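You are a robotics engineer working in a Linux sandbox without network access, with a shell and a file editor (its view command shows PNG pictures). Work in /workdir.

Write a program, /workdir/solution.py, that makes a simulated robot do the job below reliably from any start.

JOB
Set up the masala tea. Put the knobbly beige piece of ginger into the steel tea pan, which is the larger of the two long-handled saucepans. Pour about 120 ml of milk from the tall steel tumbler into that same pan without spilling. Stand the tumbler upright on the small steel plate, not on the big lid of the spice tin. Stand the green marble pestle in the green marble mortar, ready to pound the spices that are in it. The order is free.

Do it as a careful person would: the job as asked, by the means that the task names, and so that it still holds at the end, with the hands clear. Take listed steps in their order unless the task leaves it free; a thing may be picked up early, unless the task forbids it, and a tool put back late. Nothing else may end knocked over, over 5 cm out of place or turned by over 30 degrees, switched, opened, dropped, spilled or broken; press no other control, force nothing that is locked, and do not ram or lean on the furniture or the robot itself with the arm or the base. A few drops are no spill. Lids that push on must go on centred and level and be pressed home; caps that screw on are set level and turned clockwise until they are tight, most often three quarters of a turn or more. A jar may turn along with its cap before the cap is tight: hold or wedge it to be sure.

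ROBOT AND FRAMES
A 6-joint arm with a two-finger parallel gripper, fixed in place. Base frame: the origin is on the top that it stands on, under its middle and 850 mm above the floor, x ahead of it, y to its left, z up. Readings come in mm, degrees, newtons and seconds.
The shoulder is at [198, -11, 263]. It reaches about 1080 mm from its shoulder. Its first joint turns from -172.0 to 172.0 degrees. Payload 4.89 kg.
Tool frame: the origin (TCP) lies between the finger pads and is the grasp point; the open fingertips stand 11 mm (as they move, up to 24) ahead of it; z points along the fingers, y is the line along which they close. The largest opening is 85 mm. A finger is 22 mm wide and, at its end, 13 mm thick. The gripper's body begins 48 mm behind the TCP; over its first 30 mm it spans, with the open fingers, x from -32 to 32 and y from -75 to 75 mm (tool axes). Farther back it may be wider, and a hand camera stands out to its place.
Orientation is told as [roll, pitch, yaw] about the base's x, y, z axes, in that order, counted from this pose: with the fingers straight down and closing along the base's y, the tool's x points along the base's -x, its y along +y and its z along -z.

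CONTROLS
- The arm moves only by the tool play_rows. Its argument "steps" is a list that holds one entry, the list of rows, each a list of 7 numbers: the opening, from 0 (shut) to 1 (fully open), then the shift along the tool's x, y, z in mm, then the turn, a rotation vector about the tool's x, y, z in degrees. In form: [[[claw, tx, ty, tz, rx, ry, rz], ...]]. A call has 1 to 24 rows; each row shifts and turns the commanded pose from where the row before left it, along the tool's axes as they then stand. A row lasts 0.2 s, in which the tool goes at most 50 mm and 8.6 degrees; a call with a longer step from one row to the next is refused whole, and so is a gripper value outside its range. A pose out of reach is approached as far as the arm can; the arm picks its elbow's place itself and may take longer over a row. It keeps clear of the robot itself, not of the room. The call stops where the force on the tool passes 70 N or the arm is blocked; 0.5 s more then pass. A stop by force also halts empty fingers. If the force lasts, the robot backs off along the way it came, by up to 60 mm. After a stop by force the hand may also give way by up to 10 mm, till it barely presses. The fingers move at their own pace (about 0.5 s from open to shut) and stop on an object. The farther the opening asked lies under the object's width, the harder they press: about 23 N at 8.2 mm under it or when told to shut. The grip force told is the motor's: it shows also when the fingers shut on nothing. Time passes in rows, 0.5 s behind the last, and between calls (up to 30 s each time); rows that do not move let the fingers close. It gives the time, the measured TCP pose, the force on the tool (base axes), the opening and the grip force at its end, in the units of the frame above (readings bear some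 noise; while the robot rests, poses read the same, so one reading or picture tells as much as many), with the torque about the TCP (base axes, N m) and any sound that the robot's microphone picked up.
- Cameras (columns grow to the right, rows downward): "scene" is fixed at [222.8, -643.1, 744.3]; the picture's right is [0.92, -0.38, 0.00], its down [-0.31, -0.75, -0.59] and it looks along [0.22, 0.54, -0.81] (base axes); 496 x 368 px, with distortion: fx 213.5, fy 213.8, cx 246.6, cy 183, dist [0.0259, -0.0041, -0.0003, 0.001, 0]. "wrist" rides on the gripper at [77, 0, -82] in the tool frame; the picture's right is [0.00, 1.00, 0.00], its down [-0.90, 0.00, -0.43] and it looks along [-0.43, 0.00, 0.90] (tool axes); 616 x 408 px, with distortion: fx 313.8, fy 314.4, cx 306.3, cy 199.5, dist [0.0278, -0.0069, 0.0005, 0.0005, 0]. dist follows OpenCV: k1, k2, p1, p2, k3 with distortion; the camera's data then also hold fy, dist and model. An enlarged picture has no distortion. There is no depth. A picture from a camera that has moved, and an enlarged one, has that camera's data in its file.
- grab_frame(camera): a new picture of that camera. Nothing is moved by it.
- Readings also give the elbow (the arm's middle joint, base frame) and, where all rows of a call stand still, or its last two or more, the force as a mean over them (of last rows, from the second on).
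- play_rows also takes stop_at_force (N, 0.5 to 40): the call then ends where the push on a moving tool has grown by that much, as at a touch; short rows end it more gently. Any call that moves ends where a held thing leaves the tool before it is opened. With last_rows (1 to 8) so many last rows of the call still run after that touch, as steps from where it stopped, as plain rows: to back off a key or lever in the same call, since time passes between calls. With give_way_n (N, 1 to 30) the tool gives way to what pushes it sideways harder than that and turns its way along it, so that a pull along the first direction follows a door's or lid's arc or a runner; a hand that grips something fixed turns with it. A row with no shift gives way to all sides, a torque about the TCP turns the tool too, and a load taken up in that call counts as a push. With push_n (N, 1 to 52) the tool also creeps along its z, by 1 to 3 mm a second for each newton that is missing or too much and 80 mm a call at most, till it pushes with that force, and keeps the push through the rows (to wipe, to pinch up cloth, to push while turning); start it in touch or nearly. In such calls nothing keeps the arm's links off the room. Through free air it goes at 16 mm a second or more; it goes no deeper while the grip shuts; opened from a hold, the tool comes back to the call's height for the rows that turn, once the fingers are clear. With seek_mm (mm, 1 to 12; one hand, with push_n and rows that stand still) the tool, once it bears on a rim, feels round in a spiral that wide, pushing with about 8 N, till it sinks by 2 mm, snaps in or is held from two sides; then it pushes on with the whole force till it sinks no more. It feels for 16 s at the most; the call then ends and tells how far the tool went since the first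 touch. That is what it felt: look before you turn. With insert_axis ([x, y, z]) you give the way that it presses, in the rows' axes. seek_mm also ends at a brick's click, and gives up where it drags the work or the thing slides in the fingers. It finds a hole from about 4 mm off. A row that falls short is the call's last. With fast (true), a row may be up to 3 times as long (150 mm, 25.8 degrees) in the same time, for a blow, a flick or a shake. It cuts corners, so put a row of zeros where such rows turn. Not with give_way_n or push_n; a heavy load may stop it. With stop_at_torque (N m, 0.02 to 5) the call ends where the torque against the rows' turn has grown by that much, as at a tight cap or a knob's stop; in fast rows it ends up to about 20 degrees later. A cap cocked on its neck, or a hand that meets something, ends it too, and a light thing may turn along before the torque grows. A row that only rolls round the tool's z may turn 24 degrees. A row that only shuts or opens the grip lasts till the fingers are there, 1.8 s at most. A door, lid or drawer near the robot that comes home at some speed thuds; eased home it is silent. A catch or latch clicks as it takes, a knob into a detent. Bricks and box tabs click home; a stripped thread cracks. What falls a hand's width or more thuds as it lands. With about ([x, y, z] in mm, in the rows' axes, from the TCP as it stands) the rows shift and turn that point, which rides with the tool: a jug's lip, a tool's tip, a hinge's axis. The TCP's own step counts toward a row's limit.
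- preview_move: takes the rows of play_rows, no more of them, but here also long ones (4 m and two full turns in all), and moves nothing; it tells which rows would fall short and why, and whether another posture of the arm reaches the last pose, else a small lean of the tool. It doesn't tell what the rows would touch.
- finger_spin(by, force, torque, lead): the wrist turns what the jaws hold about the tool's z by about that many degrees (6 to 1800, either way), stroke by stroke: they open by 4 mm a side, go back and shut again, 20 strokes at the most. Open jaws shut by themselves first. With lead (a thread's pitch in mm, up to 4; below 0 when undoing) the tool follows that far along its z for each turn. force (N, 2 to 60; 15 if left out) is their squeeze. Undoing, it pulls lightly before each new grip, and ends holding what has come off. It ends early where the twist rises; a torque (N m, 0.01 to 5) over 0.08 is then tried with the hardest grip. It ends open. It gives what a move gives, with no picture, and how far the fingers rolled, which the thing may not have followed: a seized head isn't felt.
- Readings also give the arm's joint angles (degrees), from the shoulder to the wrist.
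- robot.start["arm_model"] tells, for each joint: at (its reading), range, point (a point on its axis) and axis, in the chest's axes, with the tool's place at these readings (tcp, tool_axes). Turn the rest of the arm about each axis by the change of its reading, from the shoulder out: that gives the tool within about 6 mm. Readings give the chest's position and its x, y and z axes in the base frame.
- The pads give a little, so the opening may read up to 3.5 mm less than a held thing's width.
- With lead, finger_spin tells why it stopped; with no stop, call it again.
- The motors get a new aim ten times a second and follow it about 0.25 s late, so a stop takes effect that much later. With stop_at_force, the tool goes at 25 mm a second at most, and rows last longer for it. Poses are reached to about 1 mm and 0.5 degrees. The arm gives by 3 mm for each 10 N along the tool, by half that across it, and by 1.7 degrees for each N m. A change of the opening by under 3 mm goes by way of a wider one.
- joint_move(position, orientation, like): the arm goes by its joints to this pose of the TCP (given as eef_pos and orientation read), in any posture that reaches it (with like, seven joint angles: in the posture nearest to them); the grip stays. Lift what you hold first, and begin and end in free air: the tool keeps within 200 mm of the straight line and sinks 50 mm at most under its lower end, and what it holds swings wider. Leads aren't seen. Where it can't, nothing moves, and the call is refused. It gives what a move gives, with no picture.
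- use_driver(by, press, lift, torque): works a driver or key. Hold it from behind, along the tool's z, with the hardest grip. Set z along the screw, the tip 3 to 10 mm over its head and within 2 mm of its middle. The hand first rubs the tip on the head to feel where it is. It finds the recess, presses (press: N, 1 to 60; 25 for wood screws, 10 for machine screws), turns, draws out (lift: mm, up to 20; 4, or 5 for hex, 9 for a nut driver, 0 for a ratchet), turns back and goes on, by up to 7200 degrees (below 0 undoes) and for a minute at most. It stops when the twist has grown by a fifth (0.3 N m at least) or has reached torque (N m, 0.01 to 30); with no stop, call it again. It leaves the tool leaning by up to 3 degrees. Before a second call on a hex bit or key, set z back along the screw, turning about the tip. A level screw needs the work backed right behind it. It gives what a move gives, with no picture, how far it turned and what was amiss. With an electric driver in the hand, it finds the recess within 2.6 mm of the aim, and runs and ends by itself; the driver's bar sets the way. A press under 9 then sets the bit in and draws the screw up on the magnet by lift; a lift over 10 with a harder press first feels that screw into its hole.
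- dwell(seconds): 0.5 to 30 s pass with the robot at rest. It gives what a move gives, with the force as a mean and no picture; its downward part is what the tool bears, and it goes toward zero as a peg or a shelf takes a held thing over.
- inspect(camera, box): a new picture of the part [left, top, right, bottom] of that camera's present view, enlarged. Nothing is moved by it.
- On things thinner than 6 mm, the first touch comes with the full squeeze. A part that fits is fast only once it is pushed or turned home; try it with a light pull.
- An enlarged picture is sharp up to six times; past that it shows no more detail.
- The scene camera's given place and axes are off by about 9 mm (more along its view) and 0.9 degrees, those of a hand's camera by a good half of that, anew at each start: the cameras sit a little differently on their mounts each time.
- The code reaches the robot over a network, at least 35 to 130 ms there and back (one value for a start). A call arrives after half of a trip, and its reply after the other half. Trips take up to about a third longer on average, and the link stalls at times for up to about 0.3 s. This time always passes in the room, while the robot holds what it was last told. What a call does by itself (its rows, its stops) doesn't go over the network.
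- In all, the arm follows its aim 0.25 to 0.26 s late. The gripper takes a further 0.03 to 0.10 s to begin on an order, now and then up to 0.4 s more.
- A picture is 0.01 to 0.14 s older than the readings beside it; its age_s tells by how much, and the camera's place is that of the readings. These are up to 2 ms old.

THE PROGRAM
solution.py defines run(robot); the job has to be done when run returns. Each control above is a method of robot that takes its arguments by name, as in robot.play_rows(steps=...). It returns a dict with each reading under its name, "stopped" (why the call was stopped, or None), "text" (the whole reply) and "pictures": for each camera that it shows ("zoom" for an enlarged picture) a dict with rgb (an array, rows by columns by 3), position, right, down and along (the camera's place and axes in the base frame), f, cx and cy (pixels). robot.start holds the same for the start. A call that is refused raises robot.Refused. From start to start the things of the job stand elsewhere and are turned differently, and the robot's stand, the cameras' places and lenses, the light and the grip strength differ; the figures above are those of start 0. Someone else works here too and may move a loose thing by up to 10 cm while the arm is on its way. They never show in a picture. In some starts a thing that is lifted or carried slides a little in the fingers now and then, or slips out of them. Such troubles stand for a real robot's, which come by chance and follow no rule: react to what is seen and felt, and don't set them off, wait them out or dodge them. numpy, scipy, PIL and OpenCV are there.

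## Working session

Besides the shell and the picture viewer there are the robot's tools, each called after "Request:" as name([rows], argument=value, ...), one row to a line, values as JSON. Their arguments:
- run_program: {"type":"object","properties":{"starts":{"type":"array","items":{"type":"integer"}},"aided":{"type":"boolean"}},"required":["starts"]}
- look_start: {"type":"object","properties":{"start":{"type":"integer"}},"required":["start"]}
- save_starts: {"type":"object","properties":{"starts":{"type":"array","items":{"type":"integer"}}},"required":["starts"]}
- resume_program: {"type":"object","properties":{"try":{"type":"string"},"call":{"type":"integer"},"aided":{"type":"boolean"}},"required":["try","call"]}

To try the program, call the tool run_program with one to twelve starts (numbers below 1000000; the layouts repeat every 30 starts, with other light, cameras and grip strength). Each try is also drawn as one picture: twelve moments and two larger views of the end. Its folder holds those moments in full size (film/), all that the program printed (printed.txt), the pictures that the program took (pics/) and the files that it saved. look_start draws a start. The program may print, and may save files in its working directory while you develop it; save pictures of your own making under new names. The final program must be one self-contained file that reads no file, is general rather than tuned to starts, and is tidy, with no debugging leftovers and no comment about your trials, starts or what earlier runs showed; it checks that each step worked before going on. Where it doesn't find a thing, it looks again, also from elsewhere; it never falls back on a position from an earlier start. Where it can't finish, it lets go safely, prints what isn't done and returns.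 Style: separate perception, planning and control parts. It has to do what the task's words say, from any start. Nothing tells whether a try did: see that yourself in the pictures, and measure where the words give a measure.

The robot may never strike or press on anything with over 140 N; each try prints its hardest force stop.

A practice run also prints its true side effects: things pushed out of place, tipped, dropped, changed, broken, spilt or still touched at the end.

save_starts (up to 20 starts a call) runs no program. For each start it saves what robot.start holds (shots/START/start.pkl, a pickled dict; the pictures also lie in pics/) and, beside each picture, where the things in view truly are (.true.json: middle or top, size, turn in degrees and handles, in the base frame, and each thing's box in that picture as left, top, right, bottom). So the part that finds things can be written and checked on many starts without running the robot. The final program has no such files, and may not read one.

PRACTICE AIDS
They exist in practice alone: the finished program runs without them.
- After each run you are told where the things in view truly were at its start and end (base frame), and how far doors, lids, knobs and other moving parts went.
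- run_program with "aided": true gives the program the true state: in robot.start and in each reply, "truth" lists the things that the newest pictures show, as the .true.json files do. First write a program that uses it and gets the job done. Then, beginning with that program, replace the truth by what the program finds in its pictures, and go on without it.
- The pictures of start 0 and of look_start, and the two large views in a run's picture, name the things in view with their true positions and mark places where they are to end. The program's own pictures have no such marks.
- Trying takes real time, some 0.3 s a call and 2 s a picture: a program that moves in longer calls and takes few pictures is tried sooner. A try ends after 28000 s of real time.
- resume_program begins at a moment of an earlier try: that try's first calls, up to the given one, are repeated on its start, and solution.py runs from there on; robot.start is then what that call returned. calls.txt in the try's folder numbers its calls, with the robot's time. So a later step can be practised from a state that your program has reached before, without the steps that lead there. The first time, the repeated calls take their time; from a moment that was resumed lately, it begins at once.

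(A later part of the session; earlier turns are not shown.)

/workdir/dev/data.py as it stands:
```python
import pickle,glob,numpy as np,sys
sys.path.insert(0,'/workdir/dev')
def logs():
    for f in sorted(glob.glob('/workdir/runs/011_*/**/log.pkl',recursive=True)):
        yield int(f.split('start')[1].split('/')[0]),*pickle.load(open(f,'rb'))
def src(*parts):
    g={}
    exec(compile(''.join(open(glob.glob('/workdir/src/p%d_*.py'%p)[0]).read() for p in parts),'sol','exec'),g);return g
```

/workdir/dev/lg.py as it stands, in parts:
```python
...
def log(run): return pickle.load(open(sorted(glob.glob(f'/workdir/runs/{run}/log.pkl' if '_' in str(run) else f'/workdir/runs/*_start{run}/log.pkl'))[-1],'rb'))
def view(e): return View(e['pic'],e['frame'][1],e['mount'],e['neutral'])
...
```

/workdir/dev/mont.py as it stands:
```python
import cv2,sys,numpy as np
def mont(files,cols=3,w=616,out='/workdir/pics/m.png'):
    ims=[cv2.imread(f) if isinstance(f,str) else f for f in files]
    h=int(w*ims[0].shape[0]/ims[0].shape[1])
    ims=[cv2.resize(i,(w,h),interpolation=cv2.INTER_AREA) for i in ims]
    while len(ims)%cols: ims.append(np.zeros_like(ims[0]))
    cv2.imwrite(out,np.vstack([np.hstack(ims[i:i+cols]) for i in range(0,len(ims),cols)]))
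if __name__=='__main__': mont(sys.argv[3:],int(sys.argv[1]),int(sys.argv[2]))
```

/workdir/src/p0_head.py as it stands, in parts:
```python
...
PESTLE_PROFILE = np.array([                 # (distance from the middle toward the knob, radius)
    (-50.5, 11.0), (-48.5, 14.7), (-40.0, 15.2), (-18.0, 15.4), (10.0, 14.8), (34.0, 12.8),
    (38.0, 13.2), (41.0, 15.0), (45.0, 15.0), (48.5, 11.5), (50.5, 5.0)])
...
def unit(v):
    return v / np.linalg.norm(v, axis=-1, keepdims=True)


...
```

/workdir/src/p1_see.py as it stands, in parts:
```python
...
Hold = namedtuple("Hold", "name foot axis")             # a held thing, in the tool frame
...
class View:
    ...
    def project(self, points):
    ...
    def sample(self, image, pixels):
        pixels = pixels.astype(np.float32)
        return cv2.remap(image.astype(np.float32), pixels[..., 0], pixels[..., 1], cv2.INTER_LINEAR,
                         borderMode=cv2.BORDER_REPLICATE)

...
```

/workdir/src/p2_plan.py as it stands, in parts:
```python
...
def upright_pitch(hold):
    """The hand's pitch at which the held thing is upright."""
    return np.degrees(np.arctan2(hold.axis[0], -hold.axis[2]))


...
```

View /workdir/pics/m.png

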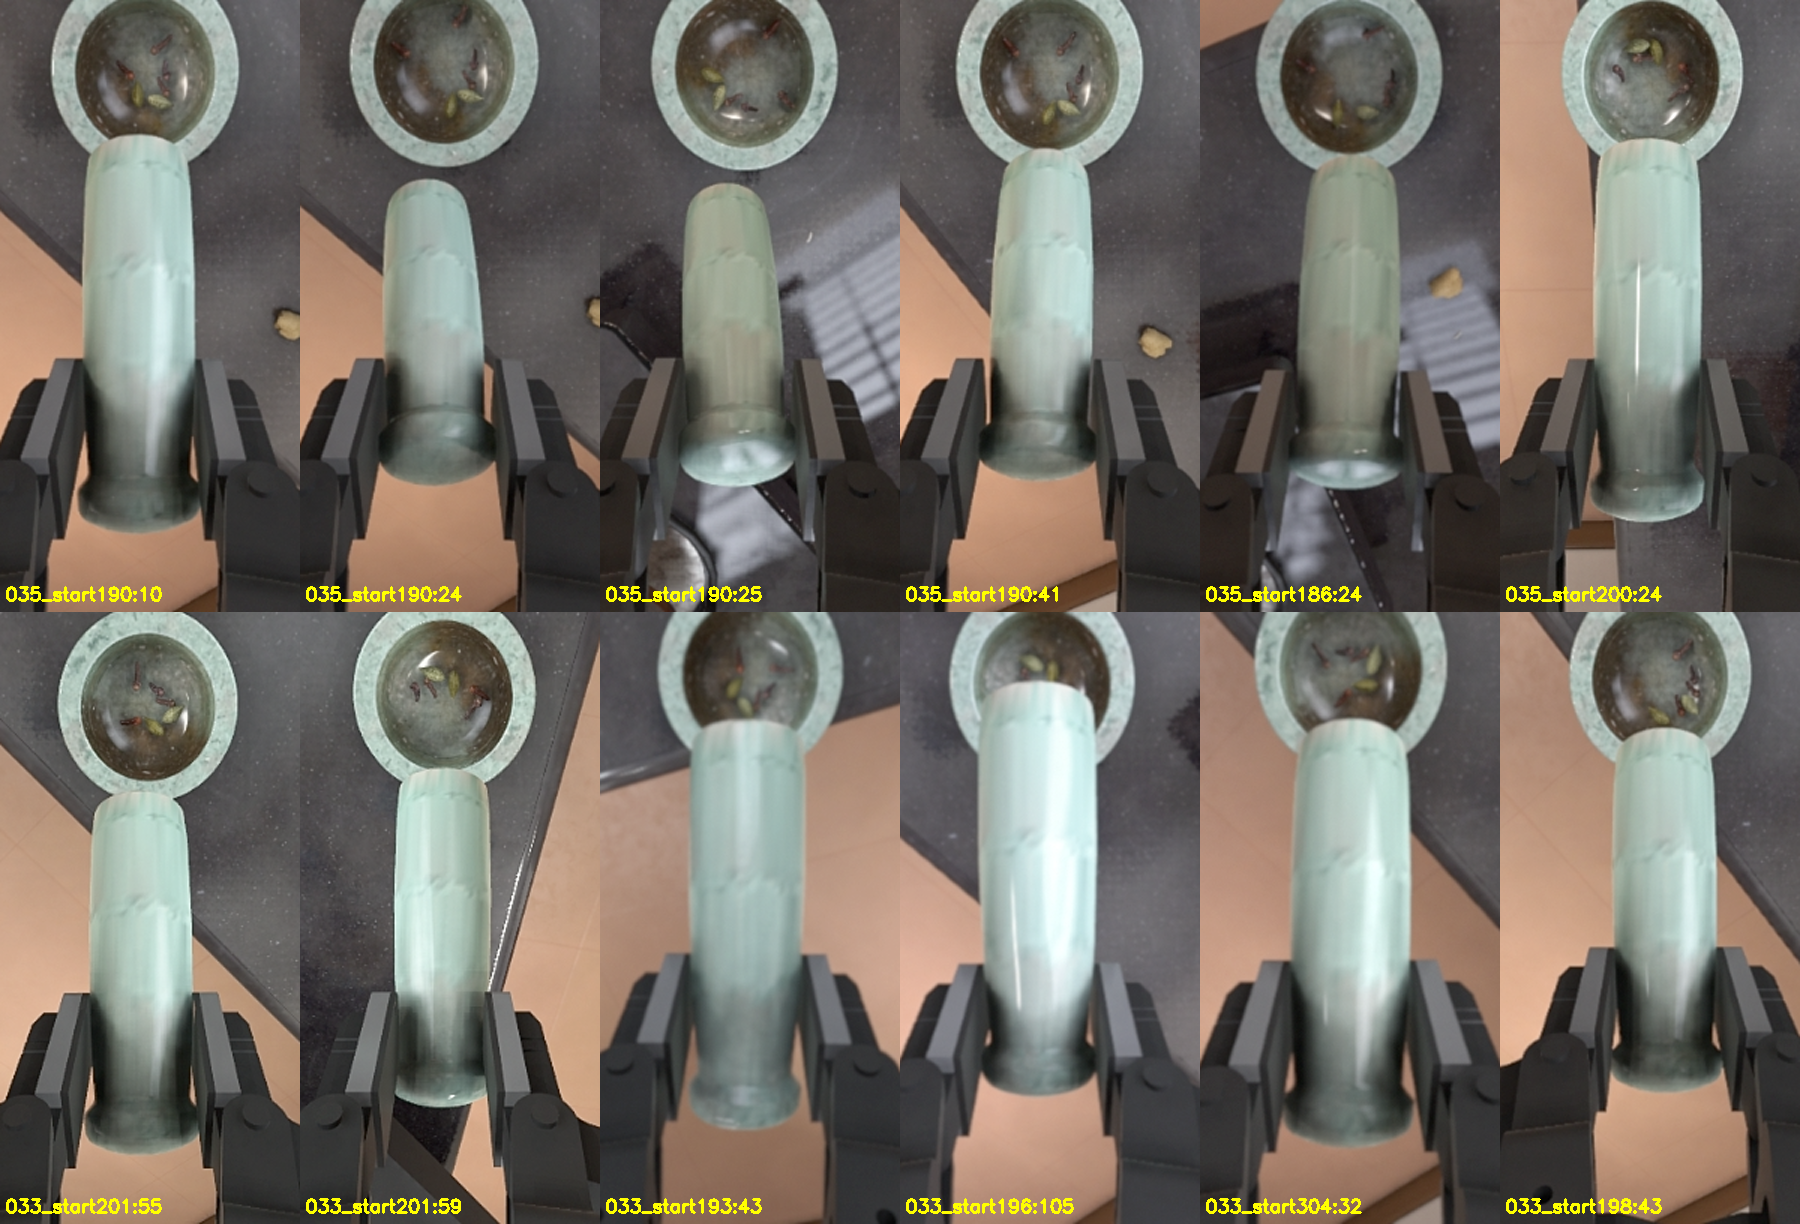

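```bash
cd /workdir && cat > dev/t_hq.py <<'EOF'
import sys,glob;sys.path.insert(0,'/workdir/dev')
from lg import *
def widths(e):
    v=view(e);h=Hold(*e['hold']);place,axes=e['frame'];ax=axes@h.axis;c=place+axes@h.foot+50.5*ax
    rgb=cv2.GaussianBlur(v.rgb,(0,0),0.7);g=np.linalg.norm(np.gradient(rgb,axis=1),axis=-1)
    along=np.arange(-50,24,2.)[:,None];side=unit(np.cross(ax,c-v.eye));sp=c+along*ax
    rr=np.arange(11,19,.05);out=[]
    for s in(-1,1):
        P=v.project(sp[:,None]+s*rr[:,None]*side);G=v.sample(g,P);G=ndimage.gaussian_filter1d(G,4,axis=1);out.append(rr[G.argmax(1)])
    return along.ravel(),(out[0]+out[1])/2
R=[]
for d in sorted(glob.glob('/workdir/runs/03[0135]_start*')):
    run=d.split('/')[-1]
    try: L=log(run)
    except Exception: continue
    for i,e in enumerate(L):
        if e['hold'] and e['hold'][0]=='pestle':
            a,r=widths(e);R.append(r);print(run,i,round(upright_pitch(Hold(*e['hold']))),r[2::4].round(1));break
np.set_printoptions(precision=2)
print(np.column_stack([a,np.median(R,0),np.percentile(R,75,0)-np.percentile(R,25,0),np.interp(a,*PESTLE_PROFILE.T)]))
EOF
OMP_NUM_THREADS=1 python3 dev/t_hq.py
```

```text
030_start180 32 -55 [16.2 15.4 15.4 15.4 15.4 15.1 14.8 16.9 18.5]
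030_start181 35 -48 [15.  15.5 15.5 15.5 15.4 15.1 14.8 17.6 14.6]
030_start182 41 -48 [15.  15.1 15.1 15.1 15.1 15.  14.7 17.2 18.6]
030_start187 33 -62 [16.4 17.5 15.6 15.5 15.5 15.3 15.  14.7 14.3]
030_start189 32 -55 [18.6 15.6 15.6 15.5 15.5 15.3 14.5 17.3 14.6]
030_start192 34 -48 [15.1 15.5 15.5 15.6 15.5 15.3 14.8 17.7 19. ]
031_start183 34 -62 [15.1 15.5 15.6 15.6 15.5 15.  14.7 17.4 14.7]
031_start184 33 -48 [15.3 15.7 15.7 15.7 15.5 15.3 14.7 15.7 18.1]
031_start185 34 -48 [15.  15.4 15.4 15.4 15.4 16.2 14.8 18.  15. ]
031_start186 32 -48 [15.3 15.7 15.7 15.3 15.3 15.1 14.8 15.8 18.2]
031_start188 33 -62 [17.3 15.6 15.6 15.6 15.6 15.4 15.  14.3 14.3]
031_start193 33 -62 [15.4 15.7 15.7 15.5 15.9 15.5 14.8 17.1 14.6]
031_start194 32 -48 [15.2 15.7 15.6 15.6 15.3 15.1 14.7 15.7 18.2]
031_start201 90 -48 [15.4 15.7 15.7 15.7 15.6 15.3 14.9 16.  18.4]
033_start190 32 -48 [14.8 15.3 15.4 15.4 15.4 15.2 14.7 15.8 18.2]
033_start191 43 -48 [15.2 15.6 15.5 15.5 15.6 15.3 14.6 11.9 15.7]
033_start193 43 -62 [15.2 15.6 15.6 15.4 15.7 15.4 14.7 16.9 18.7]
033_start195 41 -62 [14.9 15.4 15.4 15.5 15.5 16.  14.9 16.8 18.4]
033_start196 105 -62 [16.  15.7 15.5 15.5 15.5 15.3 14.9 14.3 14.2]
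033_start197 42 -48 [13.6 15.  15.1 14.8 14.8 14.7 14.4 17.5 19. ]
033_start198 41 -48 [14.9 15.4 15.3 15.4 15.3 15.1 14.5 15.3 17.9]
033_start199 41 -48 [15.2 15.5 15.6 15.5 15.5 15.3 14.4 14.4 17.7]
033_start200 41 -48 [15.  15.5 15.5 15.5 15.4 15.2 14.6 14.5 17.5]
033_start201 55 -48 [13.4 14.2 14.5 14.5 14.6 14.6 14.1 16.  17.3]
033_start304 32 -48 [15.4 15.8 15.8 15.7 15.4 15.1 14.8 15.6 18.3]
035_start183 12 -62 [15.  15.5 15.5 15.5 15.5 15.  14.7 15.8 14.6]
035_start186 10 -48 [15.2 15.6 15.6 15.2 15.2 15.  14.7 15.6 18. ]
035_start190 10 -48 [14.9 15.3 15.4 15.4 15.4 15.1 14.6 15.7 18.2]
035_start191 10 -48 [15.2 15.5 15.5 15.5 15.5 15.3 14.5 17.6 15.6]
035_start193 10 -62 [15.1 15.5 15.5 15.7 15.6 15.3 14.6 16.9 18.5]
035_start196 14 -62 [15.2 15.6 15.7 15.6 15.6 15.1 14.8 17.2 14.8]
035_start200 10 -48 [13.  14.  14.3 14.4 14.6 14.4 13.7 15.  17.3]
035_start208 10 -48 [15.2 15.5 15.6 15.6 15.4 14.1 14.2 15.6 17.7]
[[-50.    15.05   0.8   11.93]
 [-48.    15.13   0.78  14.73]
 [-46.    15.15   0.35  14.85]
 [-44.    15.25   0.33  14.96]
 [-42.    15.38   0.38  15.08]
 [-40.    15.48   0.28  15.2 ]
 [-38.    15.53   0.28  15.22]
 [-36.    15.53   0.25  15.24]
 [-34.    15.53   0.18  15.25]
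 [-32.    15.53   0.18  15.27]
 [-30.    15.53   0.18  15.29]
 [-28.    15.5    0.2   15.31]
 [-26.    15.5    0.18  15.33]
 [-24.    15.48   0.2   15.35]
 [-22.    15.5    0.18  15.36]
 [-20.    15.48   0.18  15.38]
 [-18.    15.48   0.28  15.4 ]
 [-16.    15.45   0.28  15.36]
 [-14.    15.48   0.15  15.31]
 [-12.    15.43   0.15  15.27]
 [-10.    15.43   0.1   15.23]
 [ -8.    15.33   0.23  15.19]
 [ -6.    15.2    0.23  15.14]
 [ -4.    15.05   0.3   15.1 ]
 [ -2.    14.9    0.35  15.06]
 [  0.    14.83   0.3   15.01]
 [  2.    14.7    0.25  14.97]
 [  4.    14.65   0.28  14.93]
 [  6.    14.7    0.33  14.89]
 [  8.    14.75   1.25  14.84]
 [ 10.    15.78   1.58  14.8 ]
 [ 12.    17.08   1.85  14.63]
 [ 14.    17.43   1.38  14.47]
 [ 16.    17.65   2.5   14.3 ]
 [ 18.    17.7    3.5   14.13]
 [ 20.    17.6    3.5   13.97]
 [ 22.    16.03   3.28  13.8 ]]
```

```bash
cd /workdir; ls; ls src dev; wc -l src/*; cat dev/build.sh; tail -40 solution.py
```

```text
dev
pics
runs
shots
solution.py
src
src_v13
src_v17
src_v18
start0
tab.py
dev:
base.py
build.sh
cam.py
data.py
debug.py
e1.py
e2.py
e3.py
e4.py
e40.py
e41.py
e42.py
e43.py
e5.py
e6.py
e7.py
ed.py
kin.py
layouts.py
lg.py
mont.py
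sm.sh
t_c2.py
t_counter.py
t_dbg.py
t_firm.py
t_gap.py
t_held.py
t_hp.py
t_hq.py
t_hv.py
t_mor.py
t_mor2.py
t_mor3.py
t_ov.py
t_pan.py
t_plan.py
t_pm.py
t_rim.py
t_rim2.py
t_see.py
t_sp.py
t_st.py
t_sv.py
t_sv2.py
t_sv3.py
t_sv4.py
t_sv5.py
t_sw.py
x_grip.py
x_pestle.py
x_press.py
x_rub.py
x_rub2.py
x_rub3.py
x_slip.py

src:
p0_head.py
p1_see.py
p2_plan.py
p3_control.py
p4_job.py
  140 src/p0_head.py
  615 src/p1_see.py
  483 src/p2_plan.py
  129 src/p3_control.py
  499 src/p4_job.py
 1866 total
cd /workdir; cat src/p0_head.py src/p1_see.py src/p2_plan.py src/p3_control.py src/p4_job.py > solution.py
[ "$1" = final ] || cat dev/debug.py >> solution.py
python3 -c "exec(open('/workdir/solution.py').read())"
    _ta(self,axes)
Arm.take_aim=_ta2
_snap=Cook.view
def _snap2(self):
    v=_snap(self);k=self.kitchen;_LOG.append(dict(pic=v.picture,frame=self.arm.frame,mount=k.mount.copy(),neutral=k.neutral,things={n:tuple(t) for n,t in k.things.items()},hold=self.hold and tuple(self.hold),call=_S['calls'],counter=k.counter and tuple(k.counter),burner=k.burner,handle=k.handle,width=self.arm.width));return v
Cook.view=_snap2
_init=Cook.__init__
def _init2(self,robot): _init(self,robot);_S['cook']=self
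Cook.__init__=_init2
class _Counted:
    def __init__(s,r): s.r=r;s.start=r.start;s.Refused=r.Refused
    def __getattr__(s,n):
        def f(**k):
            _S['calls']+=1
            try: o=getattr(s.r,n)(**k)
            except s.Refused as e: _p('REFUSED',n,e);raise
            if n=='dwell' and k['seconds']>20: _p('   dwell',np.array(o['mean force'])/MILK_N_PER_ML)
            if n=='play_rows': _S['last_stop']=o.get('stopped')
            if o.get('stopped'):
                _S['stop']=o['stopped']
                if 'stop_at_force' not in k: _p(f'[{_S["calls"]}] STOP',o['text'][:300])
            if n!='preview_move' and any(w in o['text'] for w in('thud','click','crack')): _p(f'[{_S["calls"]}] SOUND',o['text'][-160:])
            return o
        return f
_run=run
def run(robot):
    t=_time.process_time()
    try: _run(_Counted(robot))
    finally:
        _pk.dump(_LOG,open('log.pkl','wb'));print('calls',_S['calls'],'pics',len(_LOG),'cpu',round(_time.process_time()-t),'t',_S['cook'].arm.reading.get('t'))

_att=Cook.attempt
Cook.attempt=lambda self,step: _att(self,step) if step==self.stand_pestle else None
_lg=Cook.let_go
def _lg2(self,way):
    if not _S.get('tipped'):
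        _S['tipped']=1;p=self.arm.pose;s=1 if int(self.arm.robot.start['eef_pos'][0]*10)%3 else -1
        self.move(pose_with(self.hold.foot,self.foot()+3.2*UP,p[3],p[4]+s*17),4.0);way=backed_off(self.arm.pose,100);_p('TIPPED',s)
    _lg(self,way)
Cook.let_go=_lg2
```

```bash
cd /workdir; cat src/p0_head*; cat src/p3_control*
```

```text
"""Set up the masala tea: ginger and milk into the pan, tumbler on the plate, pestle in the mortar.

Units are mm, degrees and newtons, in the robot's base frame (the worktop is z = 0).
A hand pose is [x, y, z, yaw, pitch], always with the fingers closing along a level line:
yaw is the compass direction of the hand camera's side, and pitch swings the fingers from
straight down toward that side (so the camera is on top when the pitch is positive).

Parts: geometry, perception, planning, control, and the job's steps.
"""
from collections import namedtuple
from contextlib import suppress
from itertools import product

import cv2
import numpy as np
from scipy import ndimage, optimize, signal
from scipy.spatial.transform import Rotation

# ======================================================================================
# Geometry: the shapes of the things, and frames
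# ======================================================================================

Rim = namedtuple("Rim", "radius height")
RIMS = {                                    # in the order in which they are searched for
    "mortar": Rim(38.2, 54.0),              # its inner edge
    "pan": Rim(75.5, 209.0),                # the large saucepan, standing on its burner
    "tin": Rim(105.0, 57.5),
    "tumbler": Rim(39.7, 104.5),
    "plate": Rim(58.6, 12.5),
    "cup": Rim(31.5, 30.5),
}
WORKTOP_DEPTH = 745.0
PAN_FLOOR = 127.0
PLATE_FLOOR = 4.0
MORTAR_RADIUS, MORTAR_TOP_RADIUS, MORTAR_FLOOR = 52.0, 45.0, 17.0
STOVE_HALF, STOVE_TOP = (299.0, 165.0), 85.0
STOVE_MIDDLE = (144.0, -11.0)               # from the pan's burner: along the worktop, and inward
STOVE_KNOBS = ((-17.0, -175.0), (253.0, -183.0))
TUMBLER_FOOT, TUMBLER_WEIGHT = 30.0, 0.84
TUMBLER_INSIDE = (29.2, 37.8, 103.0)        # radius at the bottom, radius at the lip, depth
GINGER_HEIGHT = 14.0
PESTLE_HALF, PESTLE_RADIUS = 50.5, 15.4
PESTLE_PROFILE = np.array([                 # (distance from the middle toward the knob, radius)
    (-50.5, 11.0), (-48.5, 14.7), (-40.0, 15.2), (-18.0, 15.4), (10.0, 14.8), (34.0, 12.8),
    (38.0, 13.2), (41.0, 15.0), (45.0, 15.0), (48.5, 11.5), (50.5, 5.0)])
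PESTLE_LEANING = (20, 33, 43, 54), (68.5, 66, 61, 54)   # tilts against the mortar's rim, and its middle's heights

MILK_ML = 120.0
MILK_N_PER_ML = 1.03e-3 * 9.81

UP = np.array([0.0, 0.0, 1.0])
FINGERS_DOWN = np.diag([-1.0, 1.0, -1.0])
CAMERA_IN_HAND = np.array([77.0, 0.0, -82.0])
CAMERA_TILT = 25.5
MAX_OPENING = 85.0


def sind(deg):
    return np.sin(np.radians(deg))


def cosd(deg):
    return np.cos(np.radians(deg))


def wrap(deg):
    return (deg + 180.0) % 360.0 - 180.0


def unit(v):
    return v / np.linalg.norm(v, axis=-1, keepdims=True)


def heading(deg):
    """The level unit vector(s) with this compass direction."""
    return np.stack([cosd(deg), sind(deg), np.zeros_like(deg, dtype=float)], -1)


def bearing(v):
    """The compass direction of a vector."""
    return np.degrees(np.arctan2(v[..., 1], v[..., 0]))


def at_height(point, z):
    return np.array([point[0], point[1], z], float)


def apart(a, b):
    """The level distance between two points."""
    return float(np.hypot(a[0] - b[0], a[1] - b[1]))


def angle_between(a, b):
    return float(np.degrees(np.arccos(np.clip(a @ b, -1, 1))))


def turn(rotvec):
    return Rotation.from_rotvec(rotvec, degrees=True).as_matrix()


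def make_pose(point, yaw, pitch):
    return np.array([*point, yaw, pitch], float)


def pose_axes(pose):
    """The tool's x, y and z axes, as columns, of one pose or of many."""
    side, pitch = heading(pose[..., 3]), pose[..., 4, None]
    x = side * cosd(pitch) + UP * sind(pitch)
    z = side * sind(pitch) - UP * cosd(pitch)
    return np.stack([x, np.cross(z, x), z], -1)


def shifted(pose, shift):
    return pose + [*shift, 0.0, 0.0]


def backed_off(pose, distance):
    """The pose drawn back along its fingers."""
    return shifted(pose, -distance * pose_axes(pose)[:, 2])


def pose_with(point_in_hand, target, yaw, pitch):
    """The pose that brings a point which rides with the hand to the target."""
    pose = make_pose(target, yaw, pitch)
    return shifted(pose, -pose_axes(pose) @ point_in_hand)


def circle(centre, axis, radius, count):
    """Points round a circle, and their outward directions."""
    a = unit(np.cross(axis, [1.0, 0.0, 0.0] if abs(axis[0]) < 0.8 else UP))
    angles = np.linspace(0, 360, count, endpoint=False)[:, None]
    outward = a * cosd(angles) + np.cross(axis, a) * sind(angles)
    return centre + radius * outward, outward


def fingertip(opening):
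    """How far the fingertips stand ahead of the tool's origin at this opening."""
    return np.sqrt(57.15 ** 2 - (opening / 2 - 5.2) ** 2) - 32.3


# ======================================================================================
# Control: rows for the arm, the grip, weighing and pictures
# ======================================================================================

MOST_ROWS = 24


class Arm:
    """Plays paths of hand poses, and keeps the latest readings."""

    def __init__(self, robot):
        self.robot = robot
        self.reading = robot.start
        self.opening = MAX_OPENING
        self.aim = self.frame

    @property
    def frame(self):
        """The tool's measured place and axes."""
        axes = Rotation.from_euler("xyz", self.reading["orientation"], degrees=True).as_matrix()
        return np.array(self.reading["eef_pos"], float), axes @ FINGERS_DOWN

    @property
    def pose(self):
        place, axes = self.frame
        yaw = bearing(axes[:, 1]) + 90
        return make_pose(place, yaw, np.degrees(np.arctan2(axes[:, 2] @ heading(yaw), -axes[2, 2])))

    @property
    def width(self):
        return self.reading["width"]

    def rows(self, poses):
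        """The commanded frames from the present one through these poses, and the rows between them."""
        aims = [self.aim] + [(pose[:3], pose_axes(pose)) for pose in poses]
        rows = [[self.opening / MAX_OPENING, *axes.T @ (new_place - place),
                 *Rotation.from_matrix(axes.T @ new_axes).as_rotvec(degrees=True)]
                for (place, axes), (new_place, new_axes) in zip(aims, aims[1:])]
        return aims, np.array(rows).tolist()

    def reaches(self, path):
        """Whether the robot's own preview finds nothing in the way of this path."""
        poses = path[np.linspace(0, len(path) - 1, min(len(path), MOST_ROWS)).round().astype(int)]
        return "would fall short" not in self.robot.preview_move(steps=[self.rows(poses)[1]])

    def play(self, poses, **options):
        """Plays one row for each pose; False if the arm stopped short of the last."""
        for first in range(0, len(poses), MOST_ROWS):
            aims, rows = self.rows(poses[first:first + MOST_ROWS])
            self.reading = self.robot.play_rows(steps=[rows], **options)
            self.aim, stopped = aims[-1], self.reading["stopped"]
            if stopped or self.miss(self.aim).max() > 2:
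                self.rest()
                distance, angle = self.miss(self.aim)
                self.take_aim(min(aims, key=lambda aim: self.miss(aim) @ [1, 3])[1])
                if stopped or distance > 20 or angle > 5:
                    return False
        return True

    def miss(self, aim):
        """How far the tool is from a frame: the distance and the angle."""
        place, axes = self.frame
        return np.array([np.linalg.norm(place - aim[0]), np.degrees(Rotation.from_matrix(axes.T @ aim[1]).magnitude())])

    def take_aim(self, axes):
        """Goes on from where the tool is; with these commanded axes, unless it is turned off them."""
        self.aim = self.frame[0], axes
        if self.miss(self.aim)[1] > 1.0:
            self.aim = self.frame

    def follow(self, path, step=36.0, angle=6.0, **options):
        """Follows a path of close poses, easing in and out, by at most step and angle a row."""
        path = np.array(path)
        path[:, 3] = np.unwrap(path[:, 3], period=360)
        change = np.diff(path, axis=0)
        joints = np.nan_to_num(np.abs(np.diff(solve_arm(path)[0], axis=0))).max(1)
        cost = np.max([np.linalg.norm(change[:, :3], axis=1) / step,
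                       np.linalg.norm(change[:, 3:], axis=1) / angle, joints / 10], 0)
        cost = np.concatenate([[0], np.cumsum(cost + 1e-9)])
        count = int(np.ceil(cost[-1] + 1.4))
        calls = -(-count // MOST_ROWS)
        pace = np.ones((calls, -(-count // calls) + (calls > 1)))[:, :MOST_ROWS]
        pace[:, [0, -1]] = 0.4
        marks = np.cumsum(pace) / pace.sum() * cost[-1]
        poses = np.column_stack([np.interp(marks, cost, column) for column in path.T])
        return all(self.play(part, **options) for part in np.split(poses, calls))

    def line(self, pose, step=16.0, angle=4.0, **options):
        return self.follow(straight(self.pose, pose), step, angle, **options)

    def level(self):
        """Turns the hand, in small steps, till its fingers close along a level line."""
        axes = pose_axes(self.pose)
        change = Rotation.from_matrix(self.aim[1].T @ axes).as_rotvec(degrees=True)
        if np.linalg.norm(change) > 2:
            row = [self.opening / MAX_OPENING, 0.0, 0.0, 0.0, *(change / MOST_ROWS).tolist()]
            self.reading = self.robot.play_rows(steps=[[row] * MOST_ROWS], stop_at_force=10.0)
            self.rest()
            self.take_aim(axes)

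    def settle(self, pose):
        """Comes to rest and takes out what is left of the error to a pose just moved to."""
        self.rest()
        if np.linalg.norm(self.frame[0] - pose[:3]) > 0.7:
            self.take_aim(self.aim[1])
            self.play([pose, pose])

    def rest(self, seconds=0.5):
        self.reading = self.robot.dwell(seconds=seconds)

    def grip(self, opening, gently=False):
        """Sets the opening, at once or in small steps."""
        count = max(int(abs(opening - self.width) / 3.3), 1) if gently else 1
        steps = np.clip(np.linspace(self.width, opening, count + 1)[1:] / MAX_OPENING, 0, 1)
        self.opening = opening
        self.reading = self.robot.play_rows(steps=[[[step] + [0.0] * 6 for step in steps.tolist()]])

    def weigh(self):
        """The downward load on the tool, as a mean over a minute."""
        loads = []
        for _ in range(2):
            self.rest(30.0)
            loads.append(-self.reading["mean force"][2])
        return np.mean(loads)

    def picture(self):
        self.reading = {**self.reading, **self.robot.grab_frame(camera="wrist")}
        return self.reading["pictures"]["wrist"]
```

```bash
cd /workdir; sed -n 1,330p src/p1_see.py
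```

```text
# ======================================================================================
# Perception: calibrated pictures, and finding the things in them
# ======================================================================================

Piece = namedtuple("Piece", "centre axis")              # the pestle's axis runs from head to knob
Hold = namedtuple("Hold", "name foot axis")             # a held thing, in the tool frame
Fit = namedtuple("Fit", "centre axis support")


class Counter(namedtuple("Counter", "along inward front")):
    """The worktop: its two directions, and how far inward its front edge is."""

    @property
    def wall(self):
        return self.front + WORKTOP_DEPTH

    def point(self, u, v, z=0.0):
        return u * self.along + v * self.inward + z * UP

    def holds(self, points, border=0.0):
        depth = points @ self.inward
        return (depth > self.front + border) & (depth < self.wall - border)


class View:
    """A picture with its camera's geometry.

    mount corrects the camera's given place (shift, then turn, in the hand's axes), and
    neutral is the colour that grey things have in this camera.
    """

    def __init__(self, picture, hand_axes=np.eye(3), mount=np.zeros(6), neutral=None):
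        self.picture, self.hand_axes = picture, hand_axes
        self.focal = np.array([picture["f"], picture.get("fy", picture["f"])])
        self.middle = np.array([picture["cx"], picture["cy"]])
        self.dist = np.array(picture.get("dist", np.zeros(5)), float)
        self.rgb = np.asarray(picture["rgb"], np.float32) + 6
        self.size = np.array(self.rgb.shape[1::-1])
        self.light = np.log(self.rgb.mean(-1))
        self.neutral = self.dark_tint() if neutral is None else neutral
        self.remount(mount)

    def remount(self, mount):
        axes = np.array([self.picture[k] for k in ("right", "down", "along")], float)
        self.eye = self.picture["position"] + self.hand_axes @ mount[:3]
        self.axes = axes @ turn(self.hand_axes @ mount[3:]).T
        return self

    def dark_tint(self):
        """The colour of the darker parts of the picture, which are mostly the grey worktop."""
        low, high = np.percentile(self.light, (12, 40))
        pixels = self.rgb[(self.light >= low) & (self.light <= high)]
        return np.median(pixels / pixels.mean(1, keepdims=True), axis=0)

    def colours(self):
        """The white-balanced picture, and its log ratios of red to green and green to blue."""
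        rgb = cv2.GaussianBlur(self.rgb / self.neutral.astype(np.float32), (0, 0), 0.7)
        return rgb, np.log(rgb[..., 0] / rgb[..., 1]), np.log(rgb[..., 1] / rgb[..., 2])

    def project(self, points):
        local = (points - self.eye) @ self.axes.T
        depth = np.maximum(local[..., 2], 1e-3)
        x, y = np.clip(local[..., 0] / depth, -2, 2), np.clip(local[..., 1] / depth, -2, 2)
        k1, k2, p1, p2 = self.dist[:4]
        r2 = x * x + y * y
        gain = 1 + k1 * r2 + k2 * r2 * r2
        return np.stack([x * gain + 2 * p1 * x * y + p2 * (r2 + 2 * x * x),
                         y * gain + 2 * p2 * x * y + p1 * (r2 + 2 * y * y)], -1) * self.focal + self.middle

    def inside(self, pixels, border=2):
        return ((pixels >= border) & (pixels <= self.size - 1 - border)).all(-1)

    def shows(self, point, border=20):
        return bool(self.inside(self.project(point), border))

    def rays(self, pixels):
        flat = ((np.asarray(pixels, float) - self.middle) / self.focal).reshape(-1, 1, 2)
        flat = cv2.undistortPoints(flat, np.eye(3), self.dist).reshape(-1, 2)
        return unit(np.column_stack([flat, np.ones(len(flat))]) @ self.axes)

    def on_level(self, pixels, z):
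        """Where these pixels' rays meet the height z."""
        rays = self.rays(pixels)
        return self.eye + rays * (z - self.eye[2]) / np.minimum(rays[:, 2:], -1e-3)

    def sample(self, image, pixels):
        pixels = pixels.astype(np.float32)
        return cv2.remap(image.astype(np.float32), pixels[..., 0], pixels[..., 1], cv2.INTER_LINEAR,
                         borderMode=cv2.BORDER_REPLICATE)

    def outline(self, centre, radius, bottom, top):
        """The mask of the pixels that an upright cylinder covers."""
        mask = np.zeros(self.light.shape, np.uint8)
        points = np.vstack([circle(at_height(centre, z), UP, radius, 32)[0] for z in (bottom, top)])
        points = points[(points - self.eye) @ self.axes[2] > 10]
        if len(points) > 2:
            cv2.fillConvexPoly(mask, cv2.convexHull(self.project(points).round().astype(np.int32)), 1)
        return mask > 0


def level_grid(low, high, step, z):
    x, y = np.meshgrid(np.arange(low[0], high[0], step), np.arange(low[1], high[1], step))
    return np.stack([x, y, np.full(x.shape, float(z))], -1)


def blobs(mask, least):
    """The pixels (column, row) of each connected patch of at least that size."""
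    _, labels, stats, _ = cv2.connectedComponentsWithStats(mask.astype(np.uint8))
    return [np.argwhere(labels == i)[:, ::-1].astype(float)
            for i in np.flatnonzero(stats[1:, cv2.CC_STAT_AREA] >= least) + 1]


def spread(points):
    """The middle of level points, the compass direction of their long side, and both extents."""
    middle = points.mean(0)
    variances, directions = np.linalg.eigh(np.cov(points[:, :2].T))
    return middle, bearing(directions[:, 1]), np.sqrt(12 * np.maximum(variances[::-1], 0))


def marble_green(view):
    """How much greener than grey each pixel is, in light or shade; zero for other hues."""
    rgb, _, yellow = view.colours()
    return np.where((yellow > -0.06) & (yellow < 0.24), (rgb[..., 1] - rgb[..., 0]) / (rgb[..., 1] + 30), 0)


def find_counter(views):
    """The worktop, from its long straight front edge against the reddish floor; or None."""
    grid = level_grid((100, -1000), (1200, 900), 3, 0)
    points, normals = [], []
    for view in views:
        pixels = view.project(grid)
        floor = (view.sample(view.colours()[1], pixels) > 0.15).astype(np.float32)
        dy, dx = np.gradient(cv2.GaussianBlur(floor, (0, 0), 1.2))
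        edge = view.inside(pixels, 8) & (np.hypot(dx, dy) > 0.24)
        points.append(grid[edge])
        normals.append(-heading(np.degrees(np.arctan2(dy[edge], dx[edge]))))
    points, normals = np.vstack(points), np.vstack(normals)
    on_edge = np.zeros(len(points), bool)
    for inward in heading(np.arange(0.0, 360.0, 1.0)):
        facing, depth = normals @ inward > 0.95, points @ inward
        counts, depths = np.histogram(depth[facing], np.arange(-1000, 0, 5))
        near = facing & (np.abs(depth - depths[np.argmax(np.convolve(counts, [1, 1, 1], "same"))] - 2.5) < 12)
        if near.sum() > on_edge.sum():
            on_edge = near
    if on_edge.sum() < 200:
        return None
    middle, direction, _ = spread(points[on_edge])
    along = heading(direction) * np.sign(cosd(direction))
    inward = np.cross(UP, along) * -np.sign(middle @ np.cross(UP, along))
    return Counter(along, inward, middle @ inward)


def edge_field(view, grid):
    """Edge directions on a level grid, as complex numbers of doubled angle and up to unit size."""
    pixels = view.project(grid)
    light = cv2.GaussianBlur(view.sample(view.light, pixels), (0, 0), 0.6)
    dy, dx = np.gradient(light)
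    slope = dx + 1j * dy
    seen = view.inside(pixels)
    return seen * slope ** 2 / (np.abs(slope) ** 2 + 0.035 ** 2), seen


def ring_scores(view, kind, grid, step):
    """For each grid point, how well this kind of rim fits round it."""
    radius = RIMS[kind].radius
    field, seen = edge_field(view, grid)
    span = np.arange(-int(radius / step) - 3, int(radius / step) + 4) * step
    offset = span[None] + 1j * span[:, None]
    ring = np.exp(-0.5 * ((np.abs(offset) - radius) / 1.0) ** 2)
    ring /= ring.sum()
    share = signal.fftconvolve(seen.astype(np.float32), ring, "same")
    score = signal.fftconvolve(field, ring * np.exp(-2j * np.angle(offset)), "same").real
    score /= np.maximum(share, 0.7)
    if kind == "mortar":
        band = (np.abs(np.abs(offset) - radius - 6) < 4).astype(np.float32)
        green = view.sample(view.colours()[1], view.project(grid)) < -0.07
        green = signal.fftconvolve(green * seen, band / band.sum(), "same") / np.maximum(share, 0.7)
        score = np.minimum(1.0, green + 0.1) * (score + green) / 2
    return score


def search_rim(views, kind, grid, step, allowed):
    """The few best allowed places on the grid for this kind of rim, as far as any fit."""
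    scores = np.sort([ndimage.maximum_filter(ring_scores(view, kind, grid, step), 7)
                      for view in views], axis=0)
    score = allowed * ndimage.gaussian_filter(scores[-2:].mean(0), 2.0)
    places = []
    while len(places) < 4 and score.max() > 0.33:
        places.append(grid[np.unravel_index(np.argmax(score), score.shape)])
        score[np.linalg.norm(grid - places[-1], axis=-1) < 20] = 0
    return places


def fit_rim(view, kind, centre, axis=UP, reach=8.0, loose=False):
    """Fits a rim to the edges near its expected outline: sliding level, or in any way if loose."""
    radius, sign = RIMS[kind].radius, 1.0 if kind == "mortar" else -1.0
    light = cv2.GaussianBlur(view.light, (0, 0), 0.6)
    _, outward = circle(centre, axis, radius, 96)
    scale = view.focal[0] / np.linalg.norm(centre - view.eye)
    tilts = outward[[0, 24]]

    def ring(p):
        if loose:
            return centre + p[:3] + radius * outward @ turn(p[3:] @ tilts).T
        return centre + [p[0], p[1], 0] + (radius + p[2]) * outward

    p = np.zeros(5 if loose else 3)
    for width in (reach, reach / 2, max(reach / 4, 1.5), 1.5):
        pixels = view.project(ring(p))
        normals = unit(np.roll(pixels, -1, 0) - np.roll(pixels, 1, 0) + 1e-9)[:, ::-1] * [1, -1]
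        normals *= np.sign(((pixels - pixels.mean(0)) * normals).sum())
        span = max(width * scale, 2.0)
        offsets = np.linspace(-span, span, int(span * 4) + 1)
        lines = pixels[:, None] + offsets[:, None] * normals[:, None]
        slope = sign * (view.sample(light, lines + 0.7 * normals[:, None])
                        - view.sample(light, lines - 0.7 * normals[:, None]))
        best = np.argmax(slope * (1 - 0.3 * (offsets / span) ** 2), axis=1)
        seen = view.inside(pixels, 3)
        used = seen & (slope[np.arange(len(best)), best] > 0.05)
        if used.sum() < 20:
            return Fit(centre, axis, 0.0)
        edges = lines[np.arange(len(best)), best]

        def misses(q):
            return ((view.project(ring(q)) - edges) * normals).sum(1)[used]

        p = optimize.least_squares(lambda q: np.append(misses(q), 0 if loose else 2 * scale * q[2]),
                                   p, loss="cauchy", f_scale=max(span / 5, 0.5)).x
    support = (np.abs(misses(p)) < max(0.9, 0.5 * scale)).sum() / max(seen.sum(), 64)
    if loose:
        return Fit(centre + p[:3], turn(p[3:] @ tilts) @ axis, support)
    return Fit(centre + [p[0], p[1], 0], axis, support if abs(p[2]) < min(1.5 + 0.03 * radius, 3.2) else 0.0)


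def evidence(fits):
    """How much the (view, fit) pairs of one rim speak for it.

    Views along one ray count as one, as they cannot tell a small high rim from a wide low one.
    """
    rays = [unit(fit.centre - view.eye) for view, fit in fits]
    return sum(fit.support ** 3 / sum(angle_between(ray, other) < 10 for other in rays)
               for ray, (_, fit) in zip(rays, fits))


def calibrate(sightings, mount):
    """The hand camera's mount error that makes all sightings of each rim agree on one place.

    A sighting is (view, label of the rim's stay at one place, its height, its middle's pixel).
    """
    labels = sorted({s[1] for s in sightings})
    which = np.array([labels.index(s[1]) for s in sightings])

    def places(mount):
        return np.array([view.remount(mount).on_level(pixel, z)[0, :2]
                         for view, _, z, pixel in sightings])

    first = places(mount)
    noise = np.array([0.2 + (view.eye[2] - z) / 1200 for view, _, z, _ in sightings])[:, None]

    def misses(p):
        errors = (places(p[:6]) - p[6:].reshape(-1, 2)[which]) / noise
        return np.concatenate([errors.ravel(), p[:6] / [6, 6, 6, 0.6, 0.6, 0.6]])

    p = np.concatenate([mount] + [np.median(first[which == i], 0) for i in range(len(labels))])
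    for scale in (8.0, 2.0):
        p = optimize.least_squares(misses, p, loss="cauchy", f_scale=scale, ftol=1e-4).x
    return p[:6]


def find_handle(views, pan):
    """The compass direction of the pan's handle: the spoke with an edge along both its sides."""
    grid = level_grid(pan[:2] - 240, pan[:2] + 240, 2.0, 212.0)
    directions = np.arange(-180.0, 180.0, 1.0)
    along, across = np.meshgrid(np.arange(90.0, 215.0, 4.0), np.arange(-14.0, 15.0, 2.0))
    spokes = (pan + along[..., None] * heading(directions)[:, None, None]
              + across[..., None] * heading(directions + 90)[:, None, None])
    cells = np.round((spokes - grid[0, 0]) / 2.0).astype(int)
    total = np.zeros(len(directions))
    for view in views:
        field = edge_field(view, grid)[0][cells[..., 1], cells[..., 0]]
        lines = -(field * np.exp(-2j * np.radians(directions))[:, None, None]).real.mean(2)
        total += np.minimum(lines[:, :5].max(1), lines[:, -5:].max(1))
    return directions[np.argmax(ndimage.gaussian_filter1d(total, 1.5, mode="wrap"))]


def ginger_patches(view, hidden=False):
    """The pixels of each beige patch."""
    rgb, red, yellow = view.colours()
    mask = (yellow > 0.22) & (yellow - red > 0.13) & (red > 0.02) & (red < 0.22)
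    mask &= (rgb[..., 1] - rgb[..., 2] > 11) & ~np.asarray(hidden)
    return blobs(cv2.morphologyEx(mask.astype(np.uint8), cv2.MORPH_CLOSE, np.ones((3, 3))), 25)


def find_ginger(view, floor, hidden=False):
    """All patches of the ginger's colour and size, taken to lie on a surface at that height."""
    found = []
    for pixels in ginger_patches(view, hidden):
        if view.inside(pixels).all():
            middle, direction, extent = spread(view.on_level(pixels, floor + GINGER_HEIGHT / 2))
            if 16 < extent[0] < 38 and 11 < extent[1] < 29:
                found.append(Piece(middle, heading(direction)))
    return found


def pestle_cover(view, rays, pestle):
    """For each ray, how far the pestle covers it, from 0 to 1."""
    eye = view.eye - pestle.centre
    along = rays @ pestle.axis
    nearest = (along * (eye @ pestle.axis) - rays @ eye) / np.maximum(1 - along ** 2, 1e-3)
    ends = np.sort([(s * PESTLE_HALF * pestle.axis - eye) @ rays.T for s in (-1, 1)], axis=0)
    depth = np.clip(nearest, *ends)[:, None] + np.linspace(-14, 14, 9)
    s = eye @ pestle.axis + depth * along[:, None]
    out = np.sqrt(np.maximum(eye @ eye + 2 * depth * (rays @ eye)[:, None] + depth ** 2 - s ** 2, 0))
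    gap = np.maximum(out - np.interp(s, *PESTLE_PROFILE.T), np.abs(s) - PESTLE_HALF).min(1)
    return 0.5 - 0.5 * np.tanh(gap / max(0.6, np.linalg.norm(eye) / view.focal[0]))


def fit_pestle(view, model, starts, hidden):
    """Fits the outline of model(parameters) to the green pixels, from the best of these starts.

    Gives the pestle, and the share of its outline's area by which the picture disagrees.
    """
    guesses = [model(np.array(start, float)) for start in starts]
    region = np.zeros(view.light.shape, np.uint8)
    scale = view.focal[0] / np.linalg.norm(guesses[0].centre - view.eye)
    for guess in guesses:
        ends = view.project(guess.centre + np.outer([-1, 1], PESTLE_HALF * guess.axis)).round()
        cv2.line(region, *(tuple(int(v) for v in end) for end in ends), 1, int(56 * scale) + 1)
    stride = max(1, int(round(scale * 0.9)))
    rows, columns = np.nonzero(((region > 0) & ~hidden)[::stride, ::stride])
```

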